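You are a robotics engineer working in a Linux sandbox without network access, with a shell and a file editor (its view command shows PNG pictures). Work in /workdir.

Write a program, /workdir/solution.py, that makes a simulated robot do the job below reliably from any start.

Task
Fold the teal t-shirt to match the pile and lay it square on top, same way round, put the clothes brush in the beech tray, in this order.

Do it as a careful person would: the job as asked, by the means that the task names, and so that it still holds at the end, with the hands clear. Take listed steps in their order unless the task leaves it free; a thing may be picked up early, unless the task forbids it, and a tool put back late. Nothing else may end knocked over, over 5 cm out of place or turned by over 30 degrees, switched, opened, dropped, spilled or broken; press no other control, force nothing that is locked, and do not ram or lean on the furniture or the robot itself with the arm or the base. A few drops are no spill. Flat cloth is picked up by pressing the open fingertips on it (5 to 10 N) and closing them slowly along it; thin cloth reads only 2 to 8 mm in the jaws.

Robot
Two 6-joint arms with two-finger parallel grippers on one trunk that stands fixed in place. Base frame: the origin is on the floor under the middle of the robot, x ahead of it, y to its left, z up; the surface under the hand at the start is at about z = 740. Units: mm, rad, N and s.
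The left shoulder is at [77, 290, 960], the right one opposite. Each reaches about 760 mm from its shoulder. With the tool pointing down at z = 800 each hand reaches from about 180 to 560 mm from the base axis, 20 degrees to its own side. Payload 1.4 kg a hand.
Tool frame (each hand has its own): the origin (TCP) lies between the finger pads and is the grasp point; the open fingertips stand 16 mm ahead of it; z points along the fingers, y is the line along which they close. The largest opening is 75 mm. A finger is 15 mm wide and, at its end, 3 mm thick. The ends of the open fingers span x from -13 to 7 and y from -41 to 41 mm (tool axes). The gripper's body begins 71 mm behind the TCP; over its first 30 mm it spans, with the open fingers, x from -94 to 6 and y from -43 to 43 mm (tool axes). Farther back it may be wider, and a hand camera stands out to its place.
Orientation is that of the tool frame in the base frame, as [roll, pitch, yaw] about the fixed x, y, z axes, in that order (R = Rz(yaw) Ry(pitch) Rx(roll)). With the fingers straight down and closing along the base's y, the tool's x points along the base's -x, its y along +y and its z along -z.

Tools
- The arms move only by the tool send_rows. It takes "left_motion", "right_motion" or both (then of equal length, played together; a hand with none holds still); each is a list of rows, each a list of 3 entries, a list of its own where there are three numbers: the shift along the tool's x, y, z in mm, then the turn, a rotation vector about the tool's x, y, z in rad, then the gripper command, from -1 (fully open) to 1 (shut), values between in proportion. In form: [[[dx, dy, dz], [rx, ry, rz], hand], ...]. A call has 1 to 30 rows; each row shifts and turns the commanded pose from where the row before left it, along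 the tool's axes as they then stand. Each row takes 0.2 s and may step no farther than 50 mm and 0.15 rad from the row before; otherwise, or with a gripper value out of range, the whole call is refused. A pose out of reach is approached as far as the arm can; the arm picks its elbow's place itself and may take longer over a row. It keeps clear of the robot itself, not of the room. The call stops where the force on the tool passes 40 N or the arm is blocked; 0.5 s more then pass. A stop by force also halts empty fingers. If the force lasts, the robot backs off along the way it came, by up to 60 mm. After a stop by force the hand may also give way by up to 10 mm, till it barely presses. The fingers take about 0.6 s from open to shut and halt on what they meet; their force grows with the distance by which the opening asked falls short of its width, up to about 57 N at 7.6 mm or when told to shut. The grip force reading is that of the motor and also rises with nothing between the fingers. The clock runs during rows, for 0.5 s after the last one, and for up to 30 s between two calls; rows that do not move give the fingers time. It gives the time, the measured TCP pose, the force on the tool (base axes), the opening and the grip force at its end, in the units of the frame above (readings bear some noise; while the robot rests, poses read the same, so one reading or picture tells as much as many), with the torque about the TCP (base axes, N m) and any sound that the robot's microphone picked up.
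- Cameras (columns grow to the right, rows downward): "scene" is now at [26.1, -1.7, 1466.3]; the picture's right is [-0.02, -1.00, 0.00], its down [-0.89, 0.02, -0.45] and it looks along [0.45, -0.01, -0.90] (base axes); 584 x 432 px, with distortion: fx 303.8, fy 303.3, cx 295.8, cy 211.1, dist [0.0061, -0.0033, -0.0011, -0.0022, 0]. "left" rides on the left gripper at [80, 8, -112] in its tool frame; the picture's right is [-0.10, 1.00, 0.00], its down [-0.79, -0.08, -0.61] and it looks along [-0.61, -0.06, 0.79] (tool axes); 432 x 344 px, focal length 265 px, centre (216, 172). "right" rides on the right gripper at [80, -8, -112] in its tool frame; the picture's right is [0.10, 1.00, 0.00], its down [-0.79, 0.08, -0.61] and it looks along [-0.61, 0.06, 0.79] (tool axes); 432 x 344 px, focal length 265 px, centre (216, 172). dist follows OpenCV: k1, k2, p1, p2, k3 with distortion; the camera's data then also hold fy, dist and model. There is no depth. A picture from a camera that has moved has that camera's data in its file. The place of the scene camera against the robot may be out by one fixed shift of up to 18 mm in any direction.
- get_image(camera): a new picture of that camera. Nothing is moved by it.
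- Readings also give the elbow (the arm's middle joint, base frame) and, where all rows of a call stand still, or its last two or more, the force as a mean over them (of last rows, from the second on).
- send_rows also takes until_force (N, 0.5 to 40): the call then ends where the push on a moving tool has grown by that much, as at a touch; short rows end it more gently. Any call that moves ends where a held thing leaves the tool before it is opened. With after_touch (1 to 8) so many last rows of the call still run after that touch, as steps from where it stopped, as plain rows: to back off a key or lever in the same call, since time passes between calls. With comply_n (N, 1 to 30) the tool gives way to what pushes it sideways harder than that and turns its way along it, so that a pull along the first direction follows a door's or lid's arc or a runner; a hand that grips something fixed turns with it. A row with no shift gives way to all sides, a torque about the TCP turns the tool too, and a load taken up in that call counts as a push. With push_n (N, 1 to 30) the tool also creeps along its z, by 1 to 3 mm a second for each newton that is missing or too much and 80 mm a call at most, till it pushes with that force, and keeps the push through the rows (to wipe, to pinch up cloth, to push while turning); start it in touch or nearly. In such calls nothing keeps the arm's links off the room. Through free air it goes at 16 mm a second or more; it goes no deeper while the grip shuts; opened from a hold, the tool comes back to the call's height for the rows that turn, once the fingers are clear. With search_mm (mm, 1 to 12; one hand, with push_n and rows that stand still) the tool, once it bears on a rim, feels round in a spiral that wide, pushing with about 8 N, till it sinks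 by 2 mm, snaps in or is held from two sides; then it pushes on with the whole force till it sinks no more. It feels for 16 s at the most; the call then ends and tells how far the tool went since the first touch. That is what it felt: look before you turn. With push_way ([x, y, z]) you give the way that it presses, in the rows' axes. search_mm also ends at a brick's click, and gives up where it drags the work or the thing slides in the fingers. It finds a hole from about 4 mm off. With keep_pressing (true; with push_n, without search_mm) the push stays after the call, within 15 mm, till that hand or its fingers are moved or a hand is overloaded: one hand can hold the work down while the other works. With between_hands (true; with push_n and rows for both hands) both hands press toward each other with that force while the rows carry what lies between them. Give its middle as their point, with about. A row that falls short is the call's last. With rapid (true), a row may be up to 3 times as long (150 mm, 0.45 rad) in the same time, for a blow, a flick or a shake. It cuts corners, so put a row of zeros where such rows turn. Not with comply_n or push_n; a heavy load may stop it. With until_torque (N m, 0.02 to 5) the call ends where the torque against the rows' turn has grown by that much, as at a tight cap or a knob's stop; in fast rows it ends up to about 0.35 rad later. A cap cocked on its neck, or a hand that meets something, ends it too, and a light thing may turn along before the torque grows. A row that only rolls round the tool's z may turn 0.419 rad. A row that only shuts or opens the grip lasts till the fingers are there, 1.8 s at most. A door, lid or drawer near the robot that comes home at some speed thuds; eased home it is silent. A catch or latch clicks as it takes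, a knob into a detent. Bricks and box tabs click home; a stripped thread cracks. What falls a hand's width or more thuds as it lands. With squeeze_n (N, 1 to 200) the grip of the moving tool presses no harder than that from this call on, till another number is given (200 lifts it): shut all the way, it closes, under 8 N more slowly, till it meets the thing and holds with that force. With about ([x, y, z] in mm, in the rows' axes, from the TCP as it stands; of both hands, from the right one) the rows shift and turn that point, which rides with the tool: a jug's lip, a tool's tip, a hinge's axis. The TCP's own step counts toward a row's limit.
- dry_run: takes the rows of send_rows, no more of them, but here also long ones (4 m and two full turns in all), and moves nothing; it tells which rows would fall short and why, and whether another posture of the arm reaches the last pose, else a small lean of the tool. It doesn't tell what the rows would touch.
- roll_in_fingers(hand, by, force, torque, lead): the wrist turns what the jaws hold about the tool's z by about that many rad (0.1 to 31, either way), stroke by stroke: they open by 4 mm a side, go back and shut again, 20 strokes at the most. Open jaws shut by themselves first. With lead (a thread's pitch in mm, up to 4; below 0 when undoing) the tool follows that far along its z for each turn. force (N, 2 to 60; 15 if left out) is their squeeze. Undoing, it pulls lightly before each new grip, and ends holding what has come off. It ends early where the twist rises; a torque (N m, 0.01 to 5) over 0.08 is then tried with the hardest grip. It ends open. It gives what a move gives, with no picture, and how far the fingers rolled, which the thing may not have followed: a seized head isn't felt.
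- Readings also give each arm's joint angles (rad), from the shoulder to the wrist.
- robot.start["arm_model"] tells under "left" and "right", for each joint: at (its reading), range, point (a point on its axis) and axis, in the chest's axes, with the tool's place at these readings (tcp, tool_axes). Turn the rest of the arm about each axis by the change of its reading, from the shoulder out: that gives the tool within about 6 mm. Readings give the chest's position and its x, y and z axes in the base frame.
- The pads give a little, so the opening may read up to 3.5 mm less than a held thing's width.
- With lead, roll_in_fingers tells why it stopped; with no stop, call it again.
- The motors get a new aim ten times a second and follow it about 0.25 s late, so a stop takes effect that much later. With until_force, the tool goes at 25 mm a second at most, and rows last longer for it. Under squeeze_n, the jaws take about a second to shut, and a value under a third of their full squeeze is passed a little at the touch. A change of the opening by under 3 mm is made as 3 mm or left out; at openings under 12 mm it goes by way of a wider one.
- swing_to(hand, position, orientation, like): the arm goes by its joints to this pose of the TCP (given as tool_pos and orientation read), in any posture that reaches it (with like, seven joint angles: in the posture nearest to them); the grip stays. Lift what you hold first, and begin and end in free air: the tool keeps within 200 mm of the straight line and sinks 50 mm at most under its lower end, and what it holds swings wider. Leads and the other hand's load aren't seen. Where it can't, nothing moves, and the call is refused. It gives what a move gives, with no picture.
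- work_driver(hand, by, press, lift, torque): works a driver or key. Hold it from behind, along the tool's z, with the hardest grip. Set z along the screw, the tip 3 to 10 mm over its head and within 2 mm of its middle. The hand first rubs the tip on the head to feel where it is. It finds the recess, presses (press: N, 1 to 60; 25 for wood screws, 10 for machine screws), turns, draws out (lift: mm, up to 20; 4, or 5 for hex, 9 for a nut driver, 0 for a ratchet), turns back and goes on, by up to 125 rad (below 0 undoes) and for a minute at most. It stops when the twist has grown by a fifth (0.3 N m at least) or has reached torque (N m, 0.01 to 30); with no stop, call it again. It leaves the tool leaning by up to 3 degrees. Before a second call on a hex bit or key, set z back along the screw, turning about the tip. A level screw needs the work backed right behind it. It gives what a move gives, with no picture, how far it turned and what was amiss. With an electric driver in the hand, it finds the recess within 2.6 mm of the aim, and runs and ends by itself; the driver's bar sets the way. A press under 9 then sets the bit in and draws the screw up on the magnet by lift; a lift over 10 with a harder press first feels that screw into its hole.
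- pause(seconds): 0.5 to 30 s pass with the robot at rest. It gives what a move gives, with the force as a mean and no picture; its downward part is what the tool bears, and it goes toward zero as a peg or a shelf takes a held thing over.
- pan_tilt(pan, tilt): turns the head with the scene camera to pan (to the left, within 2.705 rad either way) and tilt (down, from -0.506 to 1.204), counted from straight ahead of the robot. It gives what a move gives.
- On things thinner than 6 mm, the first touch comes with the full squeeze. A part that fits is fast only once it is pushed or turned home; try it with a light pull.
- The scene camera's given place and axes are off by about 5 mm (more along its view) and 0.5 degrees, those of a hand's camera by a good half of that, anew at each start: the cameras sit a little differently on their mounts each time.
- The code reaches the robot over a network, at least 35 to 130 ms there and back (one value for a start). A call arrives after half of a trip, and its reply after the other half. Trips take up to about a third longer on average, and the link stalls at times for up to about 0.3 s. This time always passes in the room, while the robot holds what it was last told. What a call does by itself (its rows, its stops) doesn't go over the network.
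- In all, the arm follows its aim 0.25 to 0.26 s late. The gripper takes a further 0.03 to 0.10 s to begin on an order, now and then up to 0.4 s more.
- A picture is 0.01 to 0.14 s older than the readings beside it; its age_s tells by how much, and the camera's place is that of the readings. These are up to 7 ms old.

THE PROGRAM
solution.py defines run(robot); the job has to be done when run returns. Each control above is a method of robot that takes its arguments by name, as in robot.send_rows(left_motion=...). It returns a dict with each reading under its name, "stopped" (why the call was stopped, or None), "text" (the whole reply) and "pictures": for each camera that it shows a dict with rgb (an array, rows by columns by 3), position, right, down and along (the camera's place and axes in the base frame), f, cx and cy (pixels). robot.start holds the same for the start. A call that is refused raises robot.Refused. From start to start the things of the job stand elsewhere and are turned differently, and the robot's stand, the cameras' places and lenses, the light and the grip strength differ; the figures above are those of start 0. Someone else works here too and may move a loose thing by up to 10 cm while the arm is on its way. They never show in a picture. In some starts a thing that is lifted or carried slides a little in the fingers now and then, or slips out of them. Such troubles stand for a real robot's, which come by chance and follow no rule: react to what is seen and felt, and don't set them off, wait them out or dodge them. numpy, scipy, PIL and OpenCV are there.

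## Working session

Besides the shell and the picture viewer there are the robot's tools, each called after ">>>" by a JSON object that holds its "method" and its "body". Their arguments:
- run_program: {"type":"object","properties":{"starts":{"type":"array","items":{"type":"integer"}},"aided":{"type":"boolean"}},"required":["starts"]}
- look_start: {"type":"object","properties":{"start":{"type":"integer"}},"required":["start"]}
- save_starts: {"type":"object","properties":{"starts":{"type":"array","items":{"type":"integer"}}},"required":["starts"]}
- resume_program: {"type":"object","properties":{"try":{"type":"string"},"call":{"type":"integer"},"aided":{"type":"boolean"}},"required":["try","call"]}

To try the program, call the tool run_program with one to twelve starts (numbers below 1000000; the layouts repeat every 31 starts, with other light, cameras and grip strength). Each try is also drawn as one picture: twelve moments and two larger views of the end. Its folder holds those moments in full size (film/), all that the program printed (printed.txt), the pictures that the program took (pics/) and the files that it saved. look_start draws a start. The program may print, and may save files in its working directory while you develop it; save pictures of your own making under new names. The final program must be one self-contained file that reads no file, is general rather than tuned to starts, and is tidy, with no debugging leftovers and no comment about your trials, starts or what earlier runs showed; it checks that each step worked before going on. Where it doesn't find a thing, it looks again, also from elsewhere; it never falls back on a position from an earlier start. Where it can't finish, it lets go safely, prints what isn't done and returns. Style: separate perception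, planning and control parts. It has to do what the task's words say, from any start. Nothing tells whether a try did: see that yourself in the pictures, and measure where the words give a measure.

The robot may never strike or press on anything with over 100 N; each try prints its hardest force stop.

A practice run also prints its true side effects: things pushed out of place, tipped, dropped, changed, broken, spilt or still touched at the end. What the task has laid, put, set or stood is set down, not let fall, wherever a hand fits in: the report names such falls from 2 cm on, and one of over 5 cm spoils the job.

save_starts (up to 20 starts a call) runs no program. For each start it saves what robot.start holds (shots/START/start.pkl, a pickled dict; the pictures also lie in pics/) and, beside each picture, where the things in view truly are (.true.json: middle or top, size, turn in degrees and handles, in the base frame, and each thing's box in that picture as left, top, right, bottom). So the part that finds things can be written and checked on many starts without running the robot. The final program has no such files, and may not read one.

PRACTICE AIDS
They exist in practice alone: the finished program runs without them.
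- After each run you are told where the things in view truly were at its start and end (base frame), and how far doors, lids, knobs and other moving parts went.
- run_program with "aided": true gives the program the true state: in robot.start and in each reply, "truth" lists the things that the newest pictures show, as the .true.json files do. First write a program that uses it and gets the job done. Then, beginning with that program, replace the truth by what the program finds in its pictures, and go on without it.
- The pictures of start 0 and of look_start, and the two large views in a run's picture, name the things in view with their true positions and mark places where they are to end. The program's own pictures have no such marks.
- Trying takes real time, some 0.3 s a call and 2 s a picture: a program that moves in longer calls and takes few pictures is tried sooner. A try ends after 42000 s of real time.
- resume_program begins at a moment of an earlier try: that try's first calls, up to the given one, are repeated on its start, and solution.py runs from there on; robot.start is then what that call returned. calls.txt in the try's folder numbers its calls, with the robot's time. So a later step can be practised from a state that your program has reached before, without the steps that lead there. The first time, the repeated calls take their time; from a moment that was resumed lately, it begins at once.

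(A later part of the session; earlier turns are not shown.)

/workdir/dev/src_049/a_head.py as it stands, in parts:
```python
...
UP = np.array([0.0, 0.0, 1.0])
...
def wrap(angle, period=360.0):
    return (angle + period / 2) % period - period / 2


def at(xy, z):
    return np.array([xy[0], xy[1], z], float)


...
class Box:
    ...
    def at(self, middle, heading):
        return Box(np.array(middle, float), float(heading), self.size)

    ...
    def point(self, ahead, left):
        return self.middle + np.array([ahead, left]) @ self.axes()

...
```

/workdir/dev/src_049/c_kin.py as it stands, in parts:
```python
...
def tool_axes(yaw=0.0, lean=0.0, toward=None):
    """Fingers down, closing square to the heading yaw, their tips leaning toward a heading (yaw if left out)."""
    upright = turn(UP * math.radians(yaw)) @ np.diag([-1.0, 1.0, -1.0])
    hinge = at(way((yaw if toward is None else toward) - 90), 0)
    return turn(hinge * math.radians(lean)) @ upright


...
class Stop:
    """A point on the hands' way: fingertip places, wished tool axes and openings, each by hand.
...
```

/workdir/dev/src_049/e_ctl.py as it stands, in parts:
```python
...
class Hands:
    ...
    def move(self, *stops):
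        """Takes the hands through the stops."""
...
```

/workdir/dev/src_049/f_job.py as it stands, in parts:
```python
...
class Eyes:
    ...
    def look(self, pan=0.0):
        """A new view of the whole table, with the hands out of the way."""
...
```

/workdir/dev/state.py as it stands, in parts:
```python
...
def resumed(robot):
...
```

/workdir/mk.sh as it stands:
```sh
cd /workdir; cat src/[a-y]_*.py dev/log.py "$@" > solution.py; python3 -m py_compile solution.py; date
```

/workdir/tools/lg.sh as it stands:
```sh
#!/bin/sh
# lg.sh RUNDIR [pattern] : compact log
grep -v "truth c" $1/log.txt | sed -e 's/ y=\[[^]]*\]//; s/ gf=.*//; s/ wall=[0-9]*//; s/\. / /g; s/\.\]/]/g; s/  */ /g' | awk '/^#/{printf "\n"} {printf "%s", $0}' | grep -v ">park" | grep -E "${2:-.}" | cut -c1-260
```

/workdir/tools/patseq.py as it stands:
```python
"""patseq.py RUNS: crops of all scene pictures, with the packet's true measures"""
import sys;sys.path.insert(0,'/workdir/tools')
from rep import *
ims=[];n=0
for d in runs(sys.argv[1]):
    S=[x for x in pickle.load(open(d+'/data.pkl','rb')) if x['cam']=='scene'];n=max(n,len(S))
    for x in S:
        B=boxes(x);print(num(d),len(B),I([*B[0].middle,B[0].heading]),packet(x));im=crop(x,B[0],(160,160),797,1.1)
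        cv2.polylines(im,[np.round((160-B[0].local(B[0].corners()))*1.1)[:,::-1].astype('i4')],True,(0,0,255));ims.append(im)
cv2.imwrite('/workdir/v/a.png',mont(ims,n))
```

>>> {"method": "resume_program", "body": {"try": "049_start135", "call": 91, "aided": true}}

```text
start 135: the program ran to its end; ended at 223 s after 10 calls; force stops 0; side effects: tee pile was pushed out of place; picture: runs/051_start135/film.png
truly, at the start (base frame, mm): teal t-shirt middle [516.0, 96.0, 747.0], its own corners (two of the hem, then the upper outer ends) [[355.0, 260.0, 742.0], [332.0, -24.0, 742.0], [546.0, -144.0, 742.0], [632.0, 320.0, 742.0]], the middle of its top edge [705.0, 64.0, 746.0], 67% lying open; clothes brush middle [431.0, 441.0, 756.0], turned -138.0 degrees; folded teal t-shirt middle [411.0, -302.0, 771.0], turned -91.0 degrees; folded teal t-shirt middle [408.0, -300.0, 750.0], turned -93.0 degrees
truly, at the end (base frame, mm): teal t-shirt middle [362.0, -195.0, 792.0], its own corners (two of the hem, then the upper outer ends) [[349.0, -74.0, 787.0], [457.0, -101.0, 789.0], [342.0, -146.0, 789.0], [413.0, -149.0, 793.0]], the middle of its top edge [396.0, -80.0, 784.0], 29% lying open; clothes brush middle [295.0, 531.0, 756.0], turned -12.0 degrees; tee tray top [664.0, -284.0, 745.0], turned -102.0 degrees; folded teal t-shirt middle [358.0, -184.0, 771.0], turned -10.0 degrees; folded teal t-shirt middle [360.0, -178.0, 750.0], turned -14.0 degrees
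```

```bash
cd /workdir; python3 tools/patseq.py 050,051; sh tools/lg.sh runs/050_start97 | cut -c1-160 | grep tip
```

```text
97 2 359 -182 79 top L84 R133 a113,87 fold L103 R90 a-111,-120 neck 111 -25 hem 95 85 z36
97 2 359 -182 79 top L84 R123 a113,87 fold L103 R90 a-111,-120 neck 111 -25 hem 95 85 z36
97 2 359 -182 79 top L84 R118 a113,86 fold L103 R90 a-111,-120 neck 111 -25 hem 95 85 z36
135 2 359 -183 79 top L106 R122 a99,89 fold L101 R89 a-113,-121 neck 108 -19 hem 106 98 z36
135 2 359 -183 79 top L106 R117 a99,90 fold L101 R89 a-113,-121 neck 108 -19 hem 106 98 z39
135 2 358 -184 80 top L106 R116 a100,92 fold L101 R88 a-112,-121 neck 109 -19 hem 107 99 z41
#1 park t=194.8  l tip=[ 330 350 1094] err=[-0 -0 4] rot=1 z=[ 0.64 0.11 -0.76] F=[ 1 -0 2] op=32.3 r tip=[ 328 -352 1090] err=[-2 -2 0] rot=0 z=[ 0.63 -0.12 -0
#3 t=200.8  r tip=[ 493 -147 778] err=[ 6 -4 4] rot=1 z=[ 0.01 -0 -1 ] F=[ 5 1 -1] op=53.7
#4 t=203.1  r tip=[ 527 -154 862] err=[ 6 -3 8] rot=1 z=[ 0.07 0.02 -1 ] F=[4 2 0] op=56.8
#5 park t=205.9  r tip=[ 327 -352 1098] err=[-3 -2 8] rot=2 z=[ 0.65 -0.13 -0.75] F=[1 1 2] op=56.8
#7 t=211.7  r tip=[ 484 -146 778] err=[ 7 -4 4] rot=1 z=[ 0.01 0 -1 ] F=[ 8 2 -2] op=55.8
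#8 t=213.9  r tip=[ 517 -153 862] err=[ 6 -4 8] rot=1 z=[ 0.03 0.01 -1 ] F=[-4 -0 -1] op=55.8
#9 park t=216.7  r tip=[ 329 -352 1095] err=[-1 -2 5] rot=1 z=[ 0.64 -0.12 -0.76] F=[2 1 3] op=55.8
```

View /workdir/v/a.png

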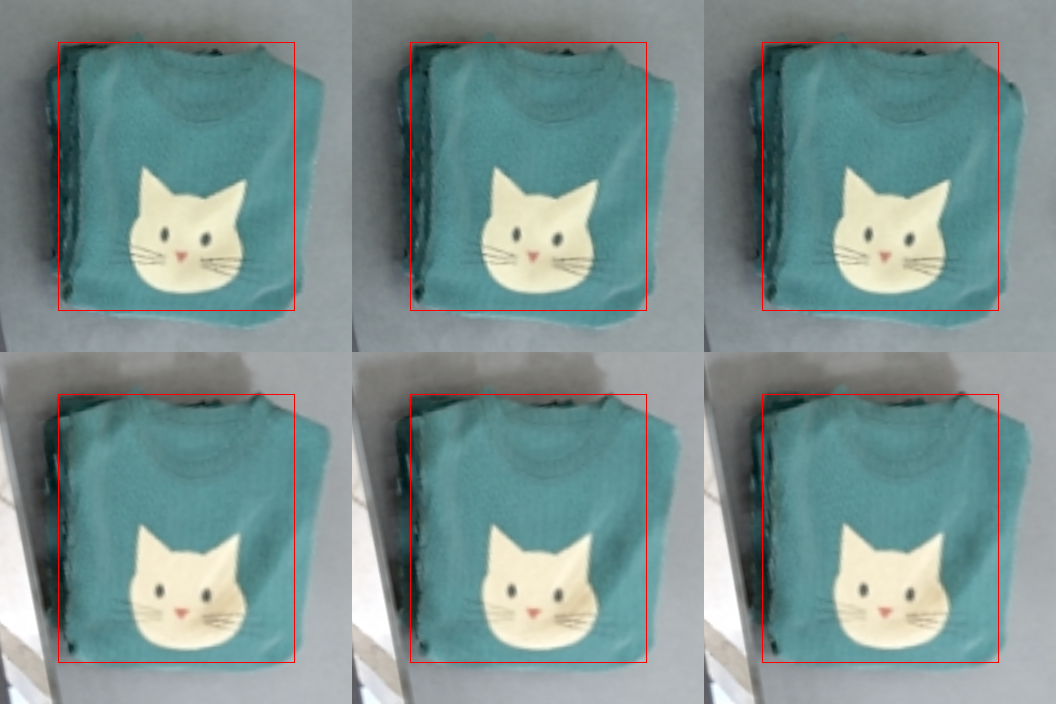

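```bash
cd /workdir && cat > dev/e32.py <<'E'


def stroke(job, ahead, left, shift, press=2.0, z=787.0):
    pile = job.pile
    axes = {"right": tool_axes(wrap(pile.heading + 270))}

    def stop(moved, height, pace, force=0.0):
        return Stop({"right": at(pile.point(ahead, left + moved), z + height)}, axes, 56.0, pace, loads={"right": force * UP})
    job.hands.move(stop(0, 70, 45), stop(0, 25, 15), stop(0, 0, 6, press))
    job.hands.move(stop(shift, 0, 4, press))
    job.hands.move(stop(shift, 25, 8), stop(shift, 80, 25))
    job.eyes.look()


def run(robot):
    job = resumed(robot)
    stroke(job, 45, -60, 22)
    stroke(job, 45, -60, 15, 4.0)
E
sh mk.sh dev/state.py dev/e32.py
```

```text
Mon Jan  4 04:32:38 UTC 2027
```

>>> {"method": "resume_program", "body": {"try": "049_start97", "call": 91, "aided": true}}

```text
start 97: the program ran to its end; ended at 217 s after 12 calls; force stops 0; side effects: tee pile was pushed out of place; picture: runs/052_start97/film.png
truly, at the start (base frame, mm): teal t-shirt middle [450.0, 96.0, 747.0], its own corners (two of the hem, then the upper outer ends) [[286.0, 257.0, 742.0], [268.0, -27.0, 742.0], [484.0, -143.0, 742.0], [562.0, 321.0, 742.0]], the middle of its top edge [639.0, 68.0, 746.0], 67% lying open; clothes brush middle [423.0, 406.0, 756.0], turned -74.0 degrees; folded teal t-shirt middle [359.0, -341.0, 771.0], turned -90.0 degrees; wheel knob middle [470.0, 580.0, 749.0], turned -90.0 degrees; folded teal t-shirt middle [356.0, -338.0, 750.0], turned -92.0 degrees; yellow slider middle [472.0, 652.0, 757.0], turned -102.0 degrees; red slider middle [472.0, 735.0, 757.0], turned -82.0 degrees; stop peg middle [545.0, 680.0, 755.0], turned -90.0 degrees; blue slider middle [472.0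, 818.0, 757.0], turned -85.0 degrees; beech tray middle [633.0, -328.0, 752.0], turned -79.0 degrees
truly, at the end (base frame, mm): teal t-shirt middle [365.0, -195.0, 792.0], its own corners (two of the hem, then the upper outer ends) [[362.0, -86.0, 791.0], [466.0, -116.0, 789.0], [351.0, -142.0, 790.0], [423.0, -149.0, 794.0]], the middle of its top edge [402.0, -76.0, 791.0], 29% lying open; clothes brush middle [292.0, 536.0, 756.0], turned -10.0 degrees; tee tray top [633.0, -328.0, 745.0], turned -79.0 degrees; folded teal t-shirt middle [359.0, -182.0, 771.0], turned -11.0 degrees; folded teal t-shirt middle [365.0, -177.0, 750.0], turned -14.0 degrees
```

```bash
cd /workdir; python3 tools/patseq.py 052; sh tools/lg.sh runs/052_start97 | cut -c1-130 | grep tip | grep -v park
```

```text
97 2 359 -182 79 top L84 R133 a113,87 fold L103 R90 a-111,-120 neck 111 -25 hem 95 85 z36
97 2 359 -182 79 top L84 R127 a113,88 fold L104 R91 a-112,-121 neck 111 -23 hem 95 85 z36
97 2 359 -182 79 top L84 R124 a113,85 fold L104 R91 a-112,-121 neck 112 -22 hem 95 85 z37
#3 t=199.2  r tip=[ 431 -154 792] err=[ 4 -5 5] rot=1 z=[ 0.01 -0.01 -1 ] F=[2 0 4] op=55.8
#4 t=201.0  r tip=[ 418 -150 792] err=[13 -5 5] rot=2 z=[ 0.04 0 -1 ] F=[3 0 2] op=55.8
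#5 t=203.0  r tip=[ 410 -151 871] err=[ 5 -6 4] rot=1 z=[ 0.01 -0.01 -1 ] F=[ 0 0 -1] op=55.8
#8 t=210.4  r tip=[ 429 -155 790] err=[ 3 -5 3] rot=1 z=[ 0 -0.01 -1 ] F=[ 1 -0 5] op=55.8
#9 t=211.7  r tip=[ 426 -153 792] err=[14 -7 5] rot=2 z=[ 0.04 -0.01 -1 ] F=[ 4 -0 3] op=55.8
#10 t=213.9  r tip=[ 416 -152 872] err=[ 4 -6 5] rot=1 z=[ 0.01 -0.01 -1 ] F=[-1 -1 -2] op=55.8
```

View /workdir/v/a.png

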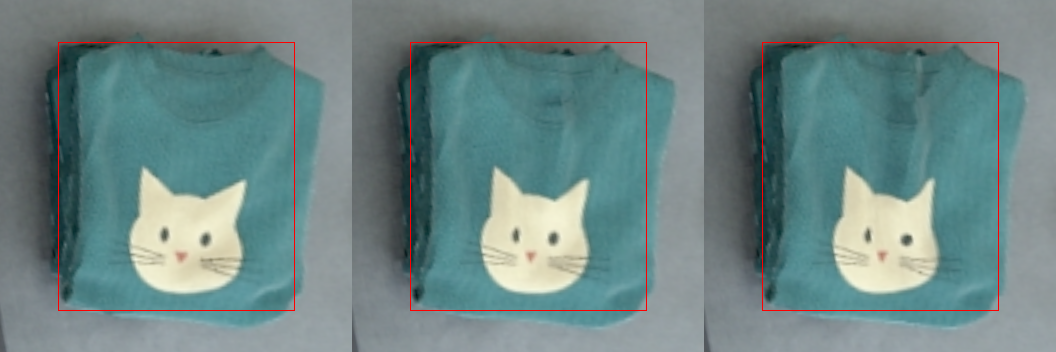

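```bash
cd /workdir && ls && ls src dev tools && wc -l src/*.py && grep -n "STRIP_SPARE" src/*.py && cat mk.sh
```

```text
__pycache__
dev
mk.sh
pics
runs
shots
solution.py
src
start0
tools
v
dev:
ctl0.py
ctl1.py
e1.py
e10.py
e11.py
e12.py
e13.py
e14.py
e15.py
e16.py
e17.py
e18.py
e19.py
e2.py
e20.py
e21.py
e22.py
e23.py
e24.py
e3.py
e30.py
e31.py
e32.py
e4.py
e5.py
e6.py
e7.py
e8.py
e9.py
g1.py
g2.py
g3.py
g4.py
g5.py
jp.py
k_cal.py
kin.py
kin2.py
log.py
pool.npy
src_044
src_047
src_048
src_049
state.py
steps.py
var.py

src:
a_head.py
b_see.py
c_kin.py
d_plan.py
e_ctl.py
f_job.py

tools:
berth.py
cal.py
calall.py
close.py
data.py
ed.py
fake.py
fake_more.py
fitc.py
fitg.py
fitg2.py
flip.py
flipseq.py
follow.py
hem.py
hold.py
hover.py
lay.py
lg.sh
mont.py
neat.py
park.py
patseq.py
pics.py
plan_all.py
pool.py
pool2.py
raw.py
rep.py
res.py
scenes.py
seen.sh
seq.py
shirtplan.py
show.py
skim.py
steps.py
sum.py
tab.py
top.py
topfit.py
topped.py
touch.py
waist.py
wid.py
  104 src/a_head.py
  402 src/b_see.py
  151 src/c_kin.py
  337 src/d_plan.py
  199 src/e_ctl.py
  310 src/f_job.py
 1503 total
src/d_plan.py:16:STRIP_SPARE = {"left": -12.0, "right": -17.0}  # its ends spread when it is drawn onto the pile
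src/d_plan.py:120:        tips = {h: at(ends[h] + (out + spare * STRIP_SPARE[h]) * across, z + spare * STRIP_SPARE[h]) for h in HANDS}
cd /workdir; cat src/[a-y]_*.py dev/log.py "$@" > solution.py; python3 -m py_compile solution.py; date
```

```bash
cd /workdir && cat src/f_job.py
```

```text
# ---------------------------------------------------------------------------------------------
# Control: looking
# ---------------------------------------------------------------------------------------------

class Eyes:
    """Takes the pictures, and looks again, also from elsewhere, for what one of them does not show."""

    def __init__(self, robot, hands):
        self.robot, self.hands = robot, hands
        self.pan, self.fix, self.view = None, None, None

    def picture(self, camera):
        return self.robot.get_image(camera=camera)["pictures"][camera]

    def look(self, pan=0.0):
        """A new view of the whole table, with the hands out of the way."""
        pictures = []
        if pan != self.pan:
            self.robot.pan_tilt(pan=pan, tilt=1.2)
            pictures.append(self.picture("scene"))
        self.hands.park()
        pictures.append(self.picture("scene"))
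        if pan != self.pan:
            self.pan, self.fix = pan, aim_scene_camera(pictures)
        self.view = View(Camera(pictures[-1], self.fix))

    def find(self, name, finder, fresh=True):
        """What a finder makes of the table."""
        for pan in ([] if fresh else [None]) + [self.pan or 0.0, 0.3, -0.3]:
            if pan is not None:
                self.look(pan)
            found = finder(self.view)
            if found is not None:
                return found
        raise Trouble(f"the {name} is not to be seen")

    def sight(self, hand):
        return Sight(self.picture(hand), Arm(hand, *self.hands.reading(hand)), self.hands.opening(hand))

    def close_view(self, hand, place, laden=False):
        """The table round a place, as a hand's camera sees it."""
        return View(self.hands.calibration[hand].camera(self.sight(hand), laden), place - 190, place + 190)

    def calibrate(self, hand, shirt):
        """Shows a hand the shirt from many sides, to learn how far its readings are off. Tells whether that has worked."""
        self.hands.park()
        sights = []
        for stop in sight_stops(shirt, hand):
            self.hands.move(stop)
            sights.append(self.sight(hand))
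        return self.hands.calibration[hand].learn(sights, [1] * (len(sights) - 1) + [2], shirt)


# ---------------------------------------------------------------------------------------------
# Control: the job, step by step
# ---------------------------------------------------------------------------------------------

LEAST_CLOTH = 1.0  # the opening under which the fingers are empty
BOTH_LAYERS = 2.4  # the opening from which they hold the shirt's front and back


class Job:
    def __init__(self, robot):
        self.hands = Hands(robot)
        self.eyes = Eyes(robot, self.hands)
        self.home = self.pile = self.tray = self.clutter = self.site = None
        self.to_do = ["fold the t-shirt and lay it on the pile", "put the clothes brush in the tray"]

    def survey(self):
        """Finds the things, chooses the site for the folding and clears it of the brush."""
        self.home = self.pile = self.eyes.find("pile", find_pile)
        self.tray = self.eyes.find("tray", find_tray, fresh=False)
        brush = self.eyes.find("brush", find_brush, fresh=False)
        clutter = find_clutter(self.eyes.view, brush)
        self.clutter = clutter[self.tray.distance(clutter) > 60]
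        self.site = plan_strip(self.tray, self.clutter)
        rest = plan_brush_rest(self.site, self.pile, self.clutter)
        self.calibrate_hands()
        for attempt in range(6):
            brush = self.eyes.find("brush", find_brush, fresh=attempt > 0)
            if norm(brush.middle - rest.middle) < 30:
                return
            self.shift_brush("left", brush, rest)
        raise Trouble("the brush could not be moved out of the way")

    def calibrate_hands(self):
        for _ in range(3):
            shirt = self.see_shirt(fresh=False)
            agreed = [self.eyes.calibrate(hand, shirt) for hand in ("right", "left")]
            if norm(self.see_shirt().mean(0) - shirt.mean(0)) < 12 and all(agreed):
                return
        raise Trouble("the cameras do not agree on where the t-shirt lies")

    def see_shirt(self, fresh=True):
        return self.eyes.find("t-shirt", lambda view: find_shirt(view, self.pile), fresh)

    def see_strip(self, fresh=True):
        """The outline of the shirt with its sides folded under, and the box along it."""
        outline = self.see_shirt(fresh)
        outline = self.eyes.view.lifted(outline, STRIP_Z)
        return outline, measure_strip(outline, self.site.heading)

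    def see_pile(self, goal, shape=PILE, strip=None, fresh=True):
        """Finds the pile on the way from where it was to a goal."""
        guesses = [self.pile.toward(goal, share) for share in (1, 0.65, 0.3, 0)]
        self.pile = self.eyes.find("pile", lambda view: follow_pile(view, guesses, shape, strip), fresh)

    def push_pile(self, arcs, shape=PILE, strip=None):
        self.hands.skim(*push_course(self.pile, arcs, topped=shape is TOPPED_PILE))
        self.see_pile(reduce(lambda pile, step: arc(pile, *step), arcs, self.pile), shape, strip)

    def take_cloth(self, pinches, opening, thickness=LEAST_CLOTH, **more):
        """Pinches the cloth, again farther in and harder where a hand holds less than a thickness. Gives the tool axes."""
        wanting = None
        for attempt in range(5):
            places, axes = pinches(3.0 * attempt)
            self.hands.pinch({h: places[h] for h in wanting or places}, axes, opening + 4 * attempt, press=6.5 + 0.9 * attempt, **more)
            wanting = [h for h in places if self.hands.opening(h) < (thickness if attempt < 3 else LEAST_CLOTH)]
            if not wanting:
                return axes
            self.hands.let_go(wanting, opening, 30)
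        raise Trouble("the cloth could not be pinched")

    def carry_cloth(self, parts, let_go):
        for stops in parts:
            if min(self.hands.opening(h) for h in HANDS) < LEAST_CLOTH / 2:
                raise Trouble("the cloth slipped from the fingers")
            self.hands.move(*stops)
        self.hands.move(*let_go)

    def draw_shirt_near(self):
        """Slides the shirt toward the robot if its shoulder lies too far off. Gives its outline."""
        shirt = self.see_shirt(fresh=False)
        for _ in range(3):
            draw = plan_draw(shirt)
            if draw is None:
                break
            self.hands.slide(*draw)
            shirt = self.see_shirt()
        return shirt

    def fold_sides(self):
        """Makes the shirt into a strip on the site."""
        hands = self.hands
        shirt = self.draw_shirt_near()
        self.take_cloth(lambda deeper: fold_line_pinch(shirt, "right", deeper), WIDE_PINCH, BOTH_LAYERS)
        hem = hands.aim["right"][0][:2]
        hands.move(Stop({"right": at(hem + (18, -4), 775)}, pace=15),
                   Stop({"right": at(hem + (43, -24), 790)}, {"right": tool_axes(15, 35, 80)}))
        self.take_cloth(lambda deeper: fold_line_pinch(shirt, "left", deeper), PINCH_OPENING)
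        self.carry_cloth(*wrap_course({h: hands.aim[h][0] for h in HANDS}, self.site))

    def fetch_pile(self):
        """Slides the pile up to the strip's hem."""
        _, strip = self.see_strip()
        if abs(strip.size[0] - STRIP_SIZE[0]) > 70 or abs(strip.size[1] - STRIP_SIZE[1]) > 70:
            raise Trouble("the t-shirt's sides are not folded under")
        berth = pile_berth(strip)
        self.see_pile(self.pile, fresh=False)
        self.home = self.pile
        for slack in (1.0, 1.4, 2.2):
            for _ in range(3):
                if not can_straddle(self.pile, self.home, berth):
                    self.push_pile(plan_fetch(self.pile, berth, self.tray), strip=strip)
            self.hands.skim(*berth_course(self.pile, berth.at(berth.point(0, 4), berth.heading + 2.5)))
            self.see_pile(berth, strip=strip)
            if berth_miss(self.pile, berth) < slack:
                return
        raise Trouble("the pile could not be brought up to the t-shirt")

    def fold_onto_pile(self):
        shirt, strip = self.see_strip(fresh=False)
        axes = self.take_cloth(lambda deeper: middle_pinches(strip, shirt, deeper), WIDE_PINCH, BOTH_LAYERS, top=TABLE_Z + 4, clear=26)
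        held, thickness = ({h: read(h) for h in HANDS} for read in (self.hands.tip, self.hands.opening))
        self.carry_cloth(*flip_course(held, axes, thickness, strip, self.pile))
        bare = self.pile
        self.see_pile(bare, TOPPED_PILE)
        if norm(self.pile.middle - bare.middle) < 40 and abs(wrap(self.pile.heading - bare.heading)) < 18:
            self.pile = bare  # it has not moved, and was seen better without the shirt
        if sum(map(area, self.eyes.view.outlines(self.eyes.view.teal, 2000))) > 2 * math.prod(PILE.size):
            raise Trouble("the t-shirt does not lie on the pile")

    def shirt_is_neat(self):
        """Whether the shirt lies within the outline of the pile."""
        outlines = self.eyes.view.outlines(self.eyes.view.teal, 2000, 12)
        silhouette = TOPPED_PILE.silhouette(self.eyes.view, self.pile.middle, self.pile.heading)
        return all(beyond(outline, silhouette).max() < 15 for outline in outlines)

    def return_pile(self, shape=TOPPED_PILE):
        """Turns the pile back and pushes it to where it stood."""
        goal = self.home.at(self.home.point(-9, -5), self.home.heading + 4)  # the pushes shear the pile a little
        for _ in range(2):
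            if wrap(self.pile.heading - goal.heading) > 20:
                turned_back = goal.at((max(goal.middle[0], 305), self.pile.middle[1] - 10), goal.heading)
                self.hands.skim(*twist_course(self.pile, turned_back, self.tray))
                self.see_pile(turned_back, shape)
        for _ in range(5):
            if self.pile.local(goal.middle)[1] < -20 and abs(wrap(self.pile.heading - goal.heading)) < 45:
                self.push_pile(plan_return(self.pile, goal), shape)
        if not self.pile_is_home():
            raise Trouble("the pile could not be put back")

    def pile_is_home(self):
        return norm(self.pile.middle - self.home.middle) < 45 and abs(wrap(self.pile.heading - self.home.heading)) < 25

    def grasp_brush(self, hand, brush, goal):
        """Takes the brush after a close look, with the lean that keeps it level at its goal. Tells whether the hand holds it."""
        hands, z = self.hands, TABLE_Z + BRUSH_GRIP
        pitch = pitch_of(brush_stop(hand, handier(hand, goal, z), z).axes[hand])
        brush = handier(hand, brush, z, pitch)
        for _ in range(5):
            axes = brush_stop(hand, brush, z, pitch).axes
            hands.move(Stop({hand: at(brush.middle, z) - 70 * axes[hand][:, 2]}, axes, FULL_OPENING, pace=45))
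            seen = find_brush(self.eyes.close_view(hand, brush.middle))
            if seen is None:
                return False
            shift, turned = seen.middle - brush.middle, wrap(seen.heading - brush.heading, 180)
            if norm(shift) > 9 or abs(turned) > 8:
                brush = handier(hand, seen, z, pitch)
                continue
            brush = brush.at(seen.middle, brush.heading + turned)
            axes = brush_stop(hand, brush, z, pitch).axes
            tips = {hand: at(brush.middle, z + 30 * abs(axes[hand][2, 1]))}
            if hands.lower(Stop(tips, axes)):
                hands.move(Stop(tips, axes, 0, rows=2), Stop(tips, axes, rows=3))
                if self.holds_brush(hand):
                    return True
            hands.let_go([hand], FULL_OPENING)
        return False

    def holds_brush(self, hand):
        return 24 < self.hands.opening(hand) < 55

    def shift_brush(self, hand, brush, goal, into_tray=False):
        """One try at taking the brush and setting it down at a goal. If the tray is gone from there, the brush is put back."""
        hands = self.hands
        if not self.grasp_brush(hand, brush, goal):
            return
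        tip, axes = hands.pose(hand)
        origin, z, pitch = brush.at(tip[:2], heading(axes[:2, 1]) - 90), tip[2], pitch_of(axes)
        hurdles = np.vstack([self.clutter, self.tray.rim(50)])

        def carry(start, end):
            for stops in in_groups(carry_course(hand, start, end, z, pitch, self.pile, hurdles), 9):
                if self.holds_brush(hand):
                    hands.move(*stops)
            return self.holds_brush(hand)

        def lay_in_tray():
            tray = follow_tray(self.eyes.close_view(hand, goal.middle, laden=True), self.tray)
            if tray is None:
                return False
            inside = goal.at(tray.middle, goal.heading + wrap(tray.heading - goal.heading, 180) / 2)
            hands.move(brush_stop(hand, inside, z + HIGH_CARRY - 6, pitch, 10))
            return hands.lower(brush_stop(hand, inside, z + TRAY_FLOOR - 3, pitch))

        goal = handier(hand, goal, z, pitch)
        if carry(origin, goal):
            if not into_tray:
                hands.lower(brush_stop(hand, goal, z, pitch))
            elif not lay_in_tray() and carry(goal, origin):
                hands.lower(brush_stop(hand, origin, z, pitch))
        hands.let_go([hand], BRUSH.size[1] + 14, 70)

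    def put_brush_in_tray(self):
        """The left hand brings the brush within the reach of the right one, which lays it in the tray."""
        for attempt in range(9):
            brush = self.eyes.find("brush", find_brush, fresh=attempt > 0)
            self.tray = self.eyes.find("tray", find_tray, fresh=False)
            if self.tray.distance(brush.corners(-8)).max() < 0:
                return
            if brush.middle[1] > 120:
                self.shift_brush("left", brush, HANDOVER)
            else:
                self.shift_brush("right", brush, brush.at(self.tray.middle, self.tray.heading), into_tray=True)
        raise Trouble("the brush does not lie in the tray")

    def work(self):
        self.survey()
        self.fold_sides()
        self.fetch_pile()
        self.fold_onto_pile()
        self.return_pile()
        self.to_do.pop(0)
        if not self.shirt_is_neat():
            print("The t-shirt lies on the pile, but not quite square.")
        self.put_brush_in_tray()
        self.to_do.pop(0)

    def give_up(self):
        """Lets go, leaves the pile where it stood and takes the hands away."""
        self.hands.set_down()
        self.hands.park()
        if self.home is not None and not self.pile_is_home():
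            self.see_pile(self.pile)
            self.return_pile(PILE)


def run(robot):
    job = Job(robot)
    for stage in (job.work, job.give_up, job.hands.park):
        try:
            stage()
            break
        except (Trouble, ValueError, robot.Refused) as trouble:
            print(f"Stopped: {trouble}.")
    for step in job.to_do:
        print(f"Not done: {step}.")
```

```bash
cd /workdir && cat src/d_plan.py
```

```text
# ---------------------------------------------------------------------------------------------
# Planning: the job
#
# The shirt is pinched at the hem and the shoulder on its left fold line, hung up, and laid down with
# a sweep out and back that leaves both sides folded under: a strip. The pile is slid up to the strip's
# hem. The strip is lifted by its middle and drawn onto the pile, which folds its lower half under.
# Then the pile is slid back to its place.
# ---------------------------------------------------------------------------------------------

STRIP_SIZE = (460.0, 216.0)
STRIP_Z = TABLE_Z + 15  # height of its rounded edges
STRIP_HEADING = 77.0
STRIP_ENDS = {"left": (244.0, 88.0), "right": (-206.0, 88.0)}  # where the pinches end, in the strip's axes
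STRIP_SPARE = {"left": -12.0, "right": -17.0}  # its ends spread when it is drawn onto the pile
PINCH_OPENING, WIDE_PINCH = 38.0, 42.0  # the wider one is for loose layers
HEM_GAP = 16.0  # between the strip and the pile
PILE_DRAG = 2.4  # N
PILE_GYRATION = 105.0  # the radius at which friction resists the pile's turning
JAW_SKEW = 4.0  # between the line of the two open fingertips and the tool's y
SKIM_Z = TABLE_Z + 5  # the height of the fingertips as they push the pile
NEAREST_PUSH = 280.0  # the least x at which the pushing hand stays clear of the robot
EASY_REACH = 620.0  # from an arm's base to where it pinches well
BRUSH_GRIP = 12.0  # height of the fingertips over the foot of the brush
LOW_CARRY, HIGH_CARRY = 15.0, 40.0  # heights of its foot over the table
HANDOVER = Box(np.array([400.0, 0.0]), 0.0, BRUSH.size)


def level_axes(places, wishes, z=CLOTH_Z):
    """Tool axes near the wished ones with which each hand's two fingertips meet the table together."""
    hinge = next(iter(wishes.values()))[:, 1]
    return settle({h: at(places[h], z) for h in places}, wishes, hinge, level=True)[0]


def plan_strip(tray, clutter):
    """Where the strip is to lie: clear of other things, and with room for the pile at its hem."""
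    def cost(strip):
        berth = pile_berth(strip)
        crowding = max(22 - strip.distance(clutter).min(initial=99), 0) + max(30 - tray.distance(berth.corners()).min(), 0)
        return norm(strip.point(-strip.size[0] / 2, 0) - (382, -47)) + 3 * crowding

    hems = [np.array([x, y]) for x in np.arange(352.0, 383, 5) for y in np.arange(-97.0, -46, 5)]
    return min((Box(hem + way(STRIP_HEADING) * STRIP_SIZE[0] / 2, STRIP_HEADING, STRIP_SIZE) for hem in hems), key=cost)


def pile_berth(strip):
    """The pile in line with a strip, its collar end toward the strip's hem."""
    return Box(strip.point(-(strip.size[0] + PILE.size[0]) / 2 - HEM_GAP, 0), strip.heading, PILE.size)


def berth_miss(pile, berth):
    """How far the pile's collar end and its heading are off its berth, as a share of what does no harm."""
    shift = pile.point(pile.size[0] / 2, 0) - berth.point(berth.size[0] / 2, 0)
    return max(np.abs([*berth.axes() @ shift, wrap(pile.heading - berth.heading)]) / (28, 16, 8))


def plan_brush_rest(strip, pile, clutter):
    """A free place left of the strip where the brush can wait."""
    def cost(rest):
        crowding = max(50 - rest.distance(clutter).min(initial=99), 0) + max(70 - strip.distance(rest.corners()).min(), 0)
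        return norm(rest.middle - (290, 530)) + 6 * crowding

    nearest = max(pile.corners()[:, 0].min() + 5, 235)
    places = [np.array([x, y]) for x in nearest + np.arange(0, 200, 10) for y in np.arange(470.0, 620, 10)]
    return min((Box(place, 80.0, BRUSH.size) for place in places), key=cost)


def fold_line_pinch(shirt, hand, deeper=0.0):
    """Where and with which tool axes a hand pinches the left fold line: the right at the hem, the left at the shoulder."""
    corner, distance, inset = {"right": (142, 91, 22), "left": (70, -197, 9)}[hand]
    edge, inward = edge_point(shirt, corner, distance)
    place = {hand: edge + (inset + deeper) * way(inward)}
    return place, level_axes(place, {hand: tool_axes(0)})


def plan_draw(shirt):
    """Where the hands press on the left sleeve and hem corner, and how they slide, to bring the shoulder within reach; None if it is."""
    shoulder = fold_line_pinch(shirt, "left")[0]["left"]
    excess = norm(shoulder - arm_base("left")) - EASY_REACH
    if excess < 30:
        return None
    places = {"left": shirt[np.argmax(shirt @ way(70))] + 55 * way(-108), "right": shirt[np.argmax(shirt @ way(142))] + 58 * way(-58)}
    axes = level_axes(places, {"left": tool_axes(-18), "right": tool_axes(45, 25)})
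    return places, axes, min(1.1 * excess, 100) * unit(places["left"] - shoulder)


def sight_stops(shirt, hand):
    """Stops from which a hand's camera sees the shirt's edge in many postures; the last is over the hand's first pinch."""
    side, middle = SIDE[hand], shirt.mean(0)

    def toward(corner, inset, distance, yaw=0.0, lean=0.0):
        place = shirt[np.argmax(shirt @ way(corner * side))]
        place = at(place + inset * unit(middle - place), CLOTH_Z)
        reach = heading(place[:2] - arm_base(hand))
        axes = wish = tool_axes(reach + yaw, lean, reach)
        tip = place + distance * UP
        for _ in range(4):
            axes = settle({hand: tip}, {hand: wish})[0][hand]
            tip = np.maximum((tip + place - distance * axes[:, 2] + 0.28 * (distance - 160) * axes[:, 0]) / 2, (270, -np.inf, 0))
        return Stop({hand: tip}, {hand: axes}, PINCH_OPENING, pace=45)

    place, axes = fold_line_pinch(shirt, hand)
    return [toward(90, 70, 200, 75), toward(90, 40, 90), toward(90, 70, 200, -75), toward(140, 40, 120), toward(90, 230, 260),
            toward(-90, 60, 170, lean=20), Stop({hand: at(place[hand], 803)}, axes, pace=45)]


def wrap_course(held, strip):
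    """The way of the hands from the two pinches on the fold line to the laid strip, in parts; then the way that lets go."""
    along, across = way(strip.heading), way(strip.heading - 90)
    ends = {h: strip.point(*STRIP_ENDS[h]) for h in HANDS}
    first = (held["left"] + held["right"])[:2] / 2
    hang = (ends["left"] + ends["right"]) / 2 + 65 * across
    between = hang + (45, -85)

    def carried(middle, angle, span, z, left, right):
        return Stop({h: at(middle + SIDE[h] * way(angle) * span / 2, z) for h in HANDS}, {"left": left, "right": right})

    def swept(out, z, lean, spare=1.0, **more):
        tips = {h: at(ends[h] + (out + spare * STRIP_SPARE[h]) * across, z + spare * STRIP_SPARE[h]) for h in HANDS}
        axes = {h: tool_axes(strip.heading - 2 - 5 * SIDE[h], lean, strip.heading - 92) for h in HANDS}
        return Stop(tips, axes, free=at(along, 0), **more)

    lift = [Stop({"left": at(held["left"], 800)}, pace=20),
            carried(0.7 * first + 0.3 * between, 15, 360, 840, tool_axes(15, 15, 0), tool_axes(25, 30, 60)),
            carried(0.2 * first + 0.8 * between, 42, 405, 940, tool_axes(40, 20, 0), tool_axes(45, 20, 30)),
            carried((between + hang) / 2, 62, 438, 1060, tool_axes(58, 35, 0), tool_axes(72, 30, 0)),
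            swept(72, 1140, 45, 0.5), swept(12, 1150, 45, 0.5, pace=15)]
    out = [swept(37, 1110, 42, 0.7, pace=15), swept(187, 1011, 35, pace=22), swept(273, 925, 35, pace=22)]
    back = [swept(136, 855, 30, 0.5, pace=20), swept(25, 772, 20, 0, pace=20), swept(0, 752, 20, 0, pace=10)]
    let_go = [swept(-3, 758, 20, 0, opening=30, rows=3), swept(-15, 780, 10, 0, pace=10), swept(-5, 830, 0, 0)]
    return [lift, out, back], let_go


def middle_pinches(strip, outline, deeper=0.0):
    """Where and with which tool axes the hands pinch the two edges of the strip, on the line of its last fold."""
    station = strip.size[0] / 2 - 240
    right, left = strip_edges(outline, strip, station)
    places = {"left": strip.point(station, left - 15 - deeper), "right": strip.point(station, right + 15 + deeper)}
    return places, level_axes(places, {"left": tool_axes(strip.heading - 90, 10), "right": tool_axes(strip.heading - 75, 10)}, 745)


def flip_course(held, axes, thickness, strip, pile):
    """The way that draws the strip, held at its middle, in an arch onto the pile; then the way that lets go.

    The hands go highest and slowest where the strip's ends cross the pile's edge. The thicker pinch has shortened its side more.
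    """
    askew = 0.5 - 1.0 * np.clip(thickness["left"] - thickness["right"], -2, 2)
    first, last = (held["left"] + held["right"])[:2] / 2, pile.point(-107, -9)
    span = norm((held["left"] - held["right"])[:2]) + 4
    top = PILE_TOP - TABLE_Z

    def stop(share, height, wider=0.0, pace=49.0, **more):
        turned = share * (wrap(pile.heading - strip.heading) + askew)
        left = way(strip.heading + 90 + turned)
        tips = {h: at(first + share * (last - first) + SIDE[h] * left * (span + wider) / 2, TABLE_Z + height) for h in HANDS}
        return Stop(tips, {h: turn(UP * math.radians(turned)) @ axes[h] for h in HANDS}, pace=pace, free=at(left, 0), **more)

    keys = np.array([(0.01, 25), (0.2, 100), (0.5, 138), (0.66, 168), (0.77, 181), (0.865, 152), (0.935, 112), (1.0, top + 22)])
    run = np.concatenate([[0], np.cumsum(np.linalg.norm(np.diff(keys, axis=0) * (norm(last - first), 1), axis=1))])
    arch = PchipInterpolator(run, keys)(np.linspace(0, run[-1], int(run[-1] / 20) + 2)[1:])
    let_go = [stop(1, top + 24, opening=32, rows=3, floor=PILE_TOP), stop(1.012, top + 55, 20, 10), stop(0.96, top + 95, 40, 30)]
    return [[stop(*keys[0], pace=10)], [stop(share, height, pace=6 if 0.6 < share < 0.95 else 49) for share, height in arch]], let_go


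def arc(pile, distance, turned):
    """The pile after it has slid to its left by a distance (below zero: to its right) while turning evenly."""
    chord = distance * np.sinc(turned / 360)
    return pile.at(pile.middle + chord * way(pile.heading + 90 + turned / 2), pile.heading + turned)


def push_station(distance, turned):
    """How far ahead of its middle the pile has to be pushed to go along an arc."""
    return float(np.clip(PILE_GYRATION ** 2 * math.radians(turned) / distance, -58, 58))


def plan_arcs(pile, distance, miss):
    """One or two arcs, each a distance and a turn, after which a function of the pile's place gives the least miss."""
    def misfit(guess):
        end, cramped = pile, []
        for turned in guess[1:]:
            end = arc(end, guess[0], turned)
            hand = end.point(push_station(guess[0], turned), -np.sign(distance) * pile.size[1] / 2)
            cramped.append(max(NEAREST_PUSH - hand[0], 0) / 3)
        bends = np.abs(guess[1:]) / (abs(guess[0]) + 1)
        backward = max(10 - guess[0] * np.sign(distance), 0)
        return np.concatenate([miss(end), bends / 0.35, np.maximum(bends - 0.33, 0) / 0.01, cramped, [backward]])

    fits = [least_squares(misfit, [distance / count] + [0.0] * count) for count in (1, 2)]
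    length, *turns = min(fits, key=lambda fit: fit.cost + 0.3 * len(fit.x)).x
    return [(length, turned) for turned in turns]


def can_straddle(pile, home, berth):
    """Whether the right hand fits behind the pile's rear right corner, clear of the robot and of the wall."""
    no_room_to_push = pile.middle[1] > berth.middle[1] - 60
    return no_room_to_push or pile.corners()[2, 0] > 235 and pile.middle[1] > max(home.middle[1] + 25, -290)


def plan_fetch(pile, berth, tray):
    """The arcs that take the pile to where both hands reach it."""
    def miss(end):
        corners = end.corners()
        return [max(255 - corners[2, 0], 0) / 6, max(280 - end.middle[0], 0) / 15, max(25 - tray.distance(corners).min(), 0) / 4,
                (end.middle[1] - berth.middle[1] + 42) / 2, (end.heading - 38) / 8]

    return plan_arcs(pile, max(berth.middle[1] - 42 - pile.middle[1], 30), miss)


def plan_return(pile, home):
    return plan_arcs(pile, pile.local(home.middle)[1], lambda end: [*(end.middle - home.middle) / (8, 3), wrap(end.heading - home.heading) / 4])


def in_groups(stops, size=5):
    count = math.ceil(len(stops) / size)
    return [stops[len(stops) * i // count:len(stops) * (i + 1) // count] for i in range(count)]


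def push_course(pile, arcs, topped):
    """Groups of stops with which the open right hand pushes the pile by its side along arcs; then the way off it."""
    side = np.sign(arcs[0][0])
    lean, drag = (18, 1.3 * PILE_DRAG) if topped else (10, PILE_DRAG)
    first_lean = -14 if side > 0 else lean  # at the table's end the wrist keeps away from the wall
    start = pile.middle

    def stop(pile, ahead, gap, height=0.0, force=0.0, pace=30.0):
        push = pile.heading + 90 * side
        tilt = min(lean, first_lean + 16 * (gap < 20) + norm(pile.middle - start) / 5)
        tip = at(pile.point(ahead, -side * (pile.size[1] / 2 + 14 + gap)), SKIM_Z + height)
        return Stop({"right": tip}, {"right": tool_axes(wrap(push + 180 + JAW_SKEW), tilt, push)}, FULL_OPENING, pace,
                    floor=SKIM_Z, loads={"right": -force * at(way(push), 0)})

    groups = []
    for distance, turned in arcs:
        ahead = push_station(distance, turned)
        if not groups:
            groups.append([stop(pile, ahead, 36, 115, pace=48), stop(pile, ahead, 36, 35), stop(pile, ahead, 30, 6, pace=8)])
        groups.append([stop(pile, ahead, 12, pace=14), stop(pile, ahead, 3, pace=10), stop(pile, ahead, 0, force=drag, pace=8)])
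        steps = math.ceil(abs(distance) / 12)
        groups += in_groups([stop(arc(pile, t * distance, t * turned), ahead, 0, force=drag) for t in np.arange(1, steps + 1) / steps])
        pile = arc(pile, distance, turned)
        groups.append([stop(pile, ahead, 2, pace=10), stop(pile, ahead, 14, pace=12)])
    return groups, [stop(pile, ahead, 19, 20, pace=15), stop(pile, ahead, 40, 115, pace=40)]


def two_hand_course(stop, poses, gap, force):
    """Groups of stops with which both hands close in on the pile and take it through poses; then the way off it."""
    first, last = poses[0], poses[-1]
    groups = [[stop(first, gap, 105, pace=48), stop(first, gap, 34), stop(first, gap, 14, pace=8), stop(first, 0.7 * gap, 10, pace=8)],
              [stop(first, 3, pace=8), stop(first, 0, force=force / 2, pace=6)]]
    groups += in_groups([stop(pose, 0, force=force) for pose in poses[1:]])
    return groups, [stop(last, 2, 5, pace=8), stop(last, 0.5 * gap, 20, pace=10), stop(last, gap, 45, pace=20), stop(last, gap, 115, pace=35)]


def shares(pile, goal):
    steps = math.ceil(math.hypot(norm(goal.middle - pile.middle), 2.4 * wrap(goal.heading - pile.heading)) / 12)
    return np.linspace(0, 1, steps + 2)


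def berth_course(pile, berth):
    """The open fingers of the two hands straddle opposite corners of the pile and guide it to its berth."""
    half = np.array(pile.size) / 2
    opening = 56.0

    def pose(share):
        askew = (1 - share) * wrap(pile.heading - berth.heading)
        ahead, left = (1 - share) * berth.local(pile.middle)
        return berth.at(berth.point(min(ahead, half[0] - half @ np.abs(way(askew)) + 12 * (1 - share)), left), berth.heading + askew)

    def stop(pile, gap, height=0.0, force=0.0, pace=30.0):
        diagonal = pile.heading + 45
        skew = {"left": 0.0, "right": np.clip(min((275 - pile.corners()[2, 0]) / 1.5, 100 - diagonal), 0, 22)}  # clear of the robot
        axes = {h: tool_axes(diagonal - 180 + skew[h], lean) for h, lean in zip(HANDS, (32, -10))}
        outward = {h: gap * way(diagonal) + 7 * way(diagonal + skew[h]) - opening / 2 * way(diagonal - skew[h]) for h in HANDS}
        tips = {h: at(pile.point(*SIDE[h] * half) + SIDE[h] * outward[h], SKIM_Z - 2.5 * SIDE[h] + height) - 3 * axes[h][:, 0] for h in HANDS}
        return Stop(tips, axes, opening, pace, floor=SKIM_Z, free=axes["left"][:, 1], loads={h: SIDE[h] * force * at(way(diagonal), 0) for h in HANDS})

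    return two_hand_course(stop, [pile] + [pose(share) for share in shares(pile, berth)[1:]], 24.0, 4.0)


def twist_course(pile, goal, tray):
    """The shut fingers of the two hands push on opposite sides of the pile, near its ends, and turn it clockwise."""
    contact = np.array([80.0, pile.size[1] / 2])

    def pose(share):
        return pile.at(pile.middle + min(2.5 * share, 1) * (goal.middle - pile.middle), pile.heading + share * wrap(goal.heading - pile.heading))

    def stop(pile, gap, height=0.0, force=0.0, pace=30.0):
        outward = at(way(pile.heading + 90), 0)
        axes = {"left": tool_axes(-86, 38), "right": tool_axes(-65, 12, pile.heading + 90)}
        girth = {h: np.abs(outward @ axes[h]) @ [7.5, 3, 0] for h in HANDS}
        tips = {h: at(pile.point(*SIDE[h] * contact), SKIM_Z - 1.5 - 3 * SIDE[h] + height) + SIDE[h] * outward * (gap + girth[h]) - 3 * axes[h][:, 0] for h in HANDS}
        return Stop(tips, axes, 0, pace, floor=SKIM_Z, free=outward, loads={h: SIDE[h] * force * outward for h in HANDS})

    gap = float(np.clip(tray.distance(pile.point(*-contact)) - 22, 16, 24))
    return two_hand_course(stop, [pose(share) for share in shares(pile, goal)], gap, 1.1 * PILE_DRAG)


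def brush_stop(hand, brush, z, pitch=0.0, pace=25.0):
    """The stop at which a hand holds the brush across its width, raised by as much as a lean makes its ends hang lower."""
    wish = tool_axes(brush.heading, pitch)
    hinge = at(way(heading(brush.middle - arm_base(hand)) - 90), 0)
    axes = settle({hand: at(brush.middle, z)}, {hand: wish}, hinge)[0]
    droop = np.abs(brush.axes() @ (axes[hand] @ wish.T)[2, :2]) @ brush.size / 2
    return Stop({hand: at(brush.middle, z + droop)}, axes, pace=pace, free=hinge)


def pitch_of(axes):
    """How far the fingers lean along the brush that they hold."""
    return -math.degrees(math.asin(axes[2, 0]))


def roll_for(hand, brush):
    return wrap(brush.heading - heading(brush.middle - arm_base(hand)))


def handier(hand, brush, z, pitch=0.0):
    """The brush, headed whichever way round a hand holds it more easily."""
    ways = [brush.at(brush.middle, wrap(brush.heading + turned)) for turned in (0, 180)]
    return min((b for b in ways if abs(roll_for(hand, b)) < 105), key=lambda b: brush_stop(hand, b, z, pitch).tips[hand][2] + abs(roll_for(hand, b)) / 20)


def carry_course(hand, brush, goal, z, pitch, pile, hurdles):
    """The way that takes the held brush to above a goal: round the pile, and low until it nears the points in hurdles.

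    z is the height of the fingertips while the brush stands on the table.
    """
    corners = [brush.middle, goal.middle]
    if pile.distance(np.linspace(*corners, 20)).min() < 90:
        corners.insert(1, pile.point(pile.size[0] / 2 + 90, pile.size[1] / 2 + 100))
    places = np.vstack([brush.middle] + [np.linspace(a, b, int(norm(b - a) / 22) + 2)[1:] for a, b in zip(corners, corners[1:])])
    course, clearance = [], LOW_CARRY
    for place, roll in zip(places, np.linspace(roll_for(hand, brush), roll_for(hand, goal), len(places))):
        if np.linalg.norm(hurdles - place, axis=1).min(initial=np.inf) < 115:
            clearance = HIGH_CARRY
        course.append(brush_stop(hand, brush.at(place, heading(place - arm_base(hand)) + roll), z + clearance, pitch, 25 if course else 10))
    return course
```

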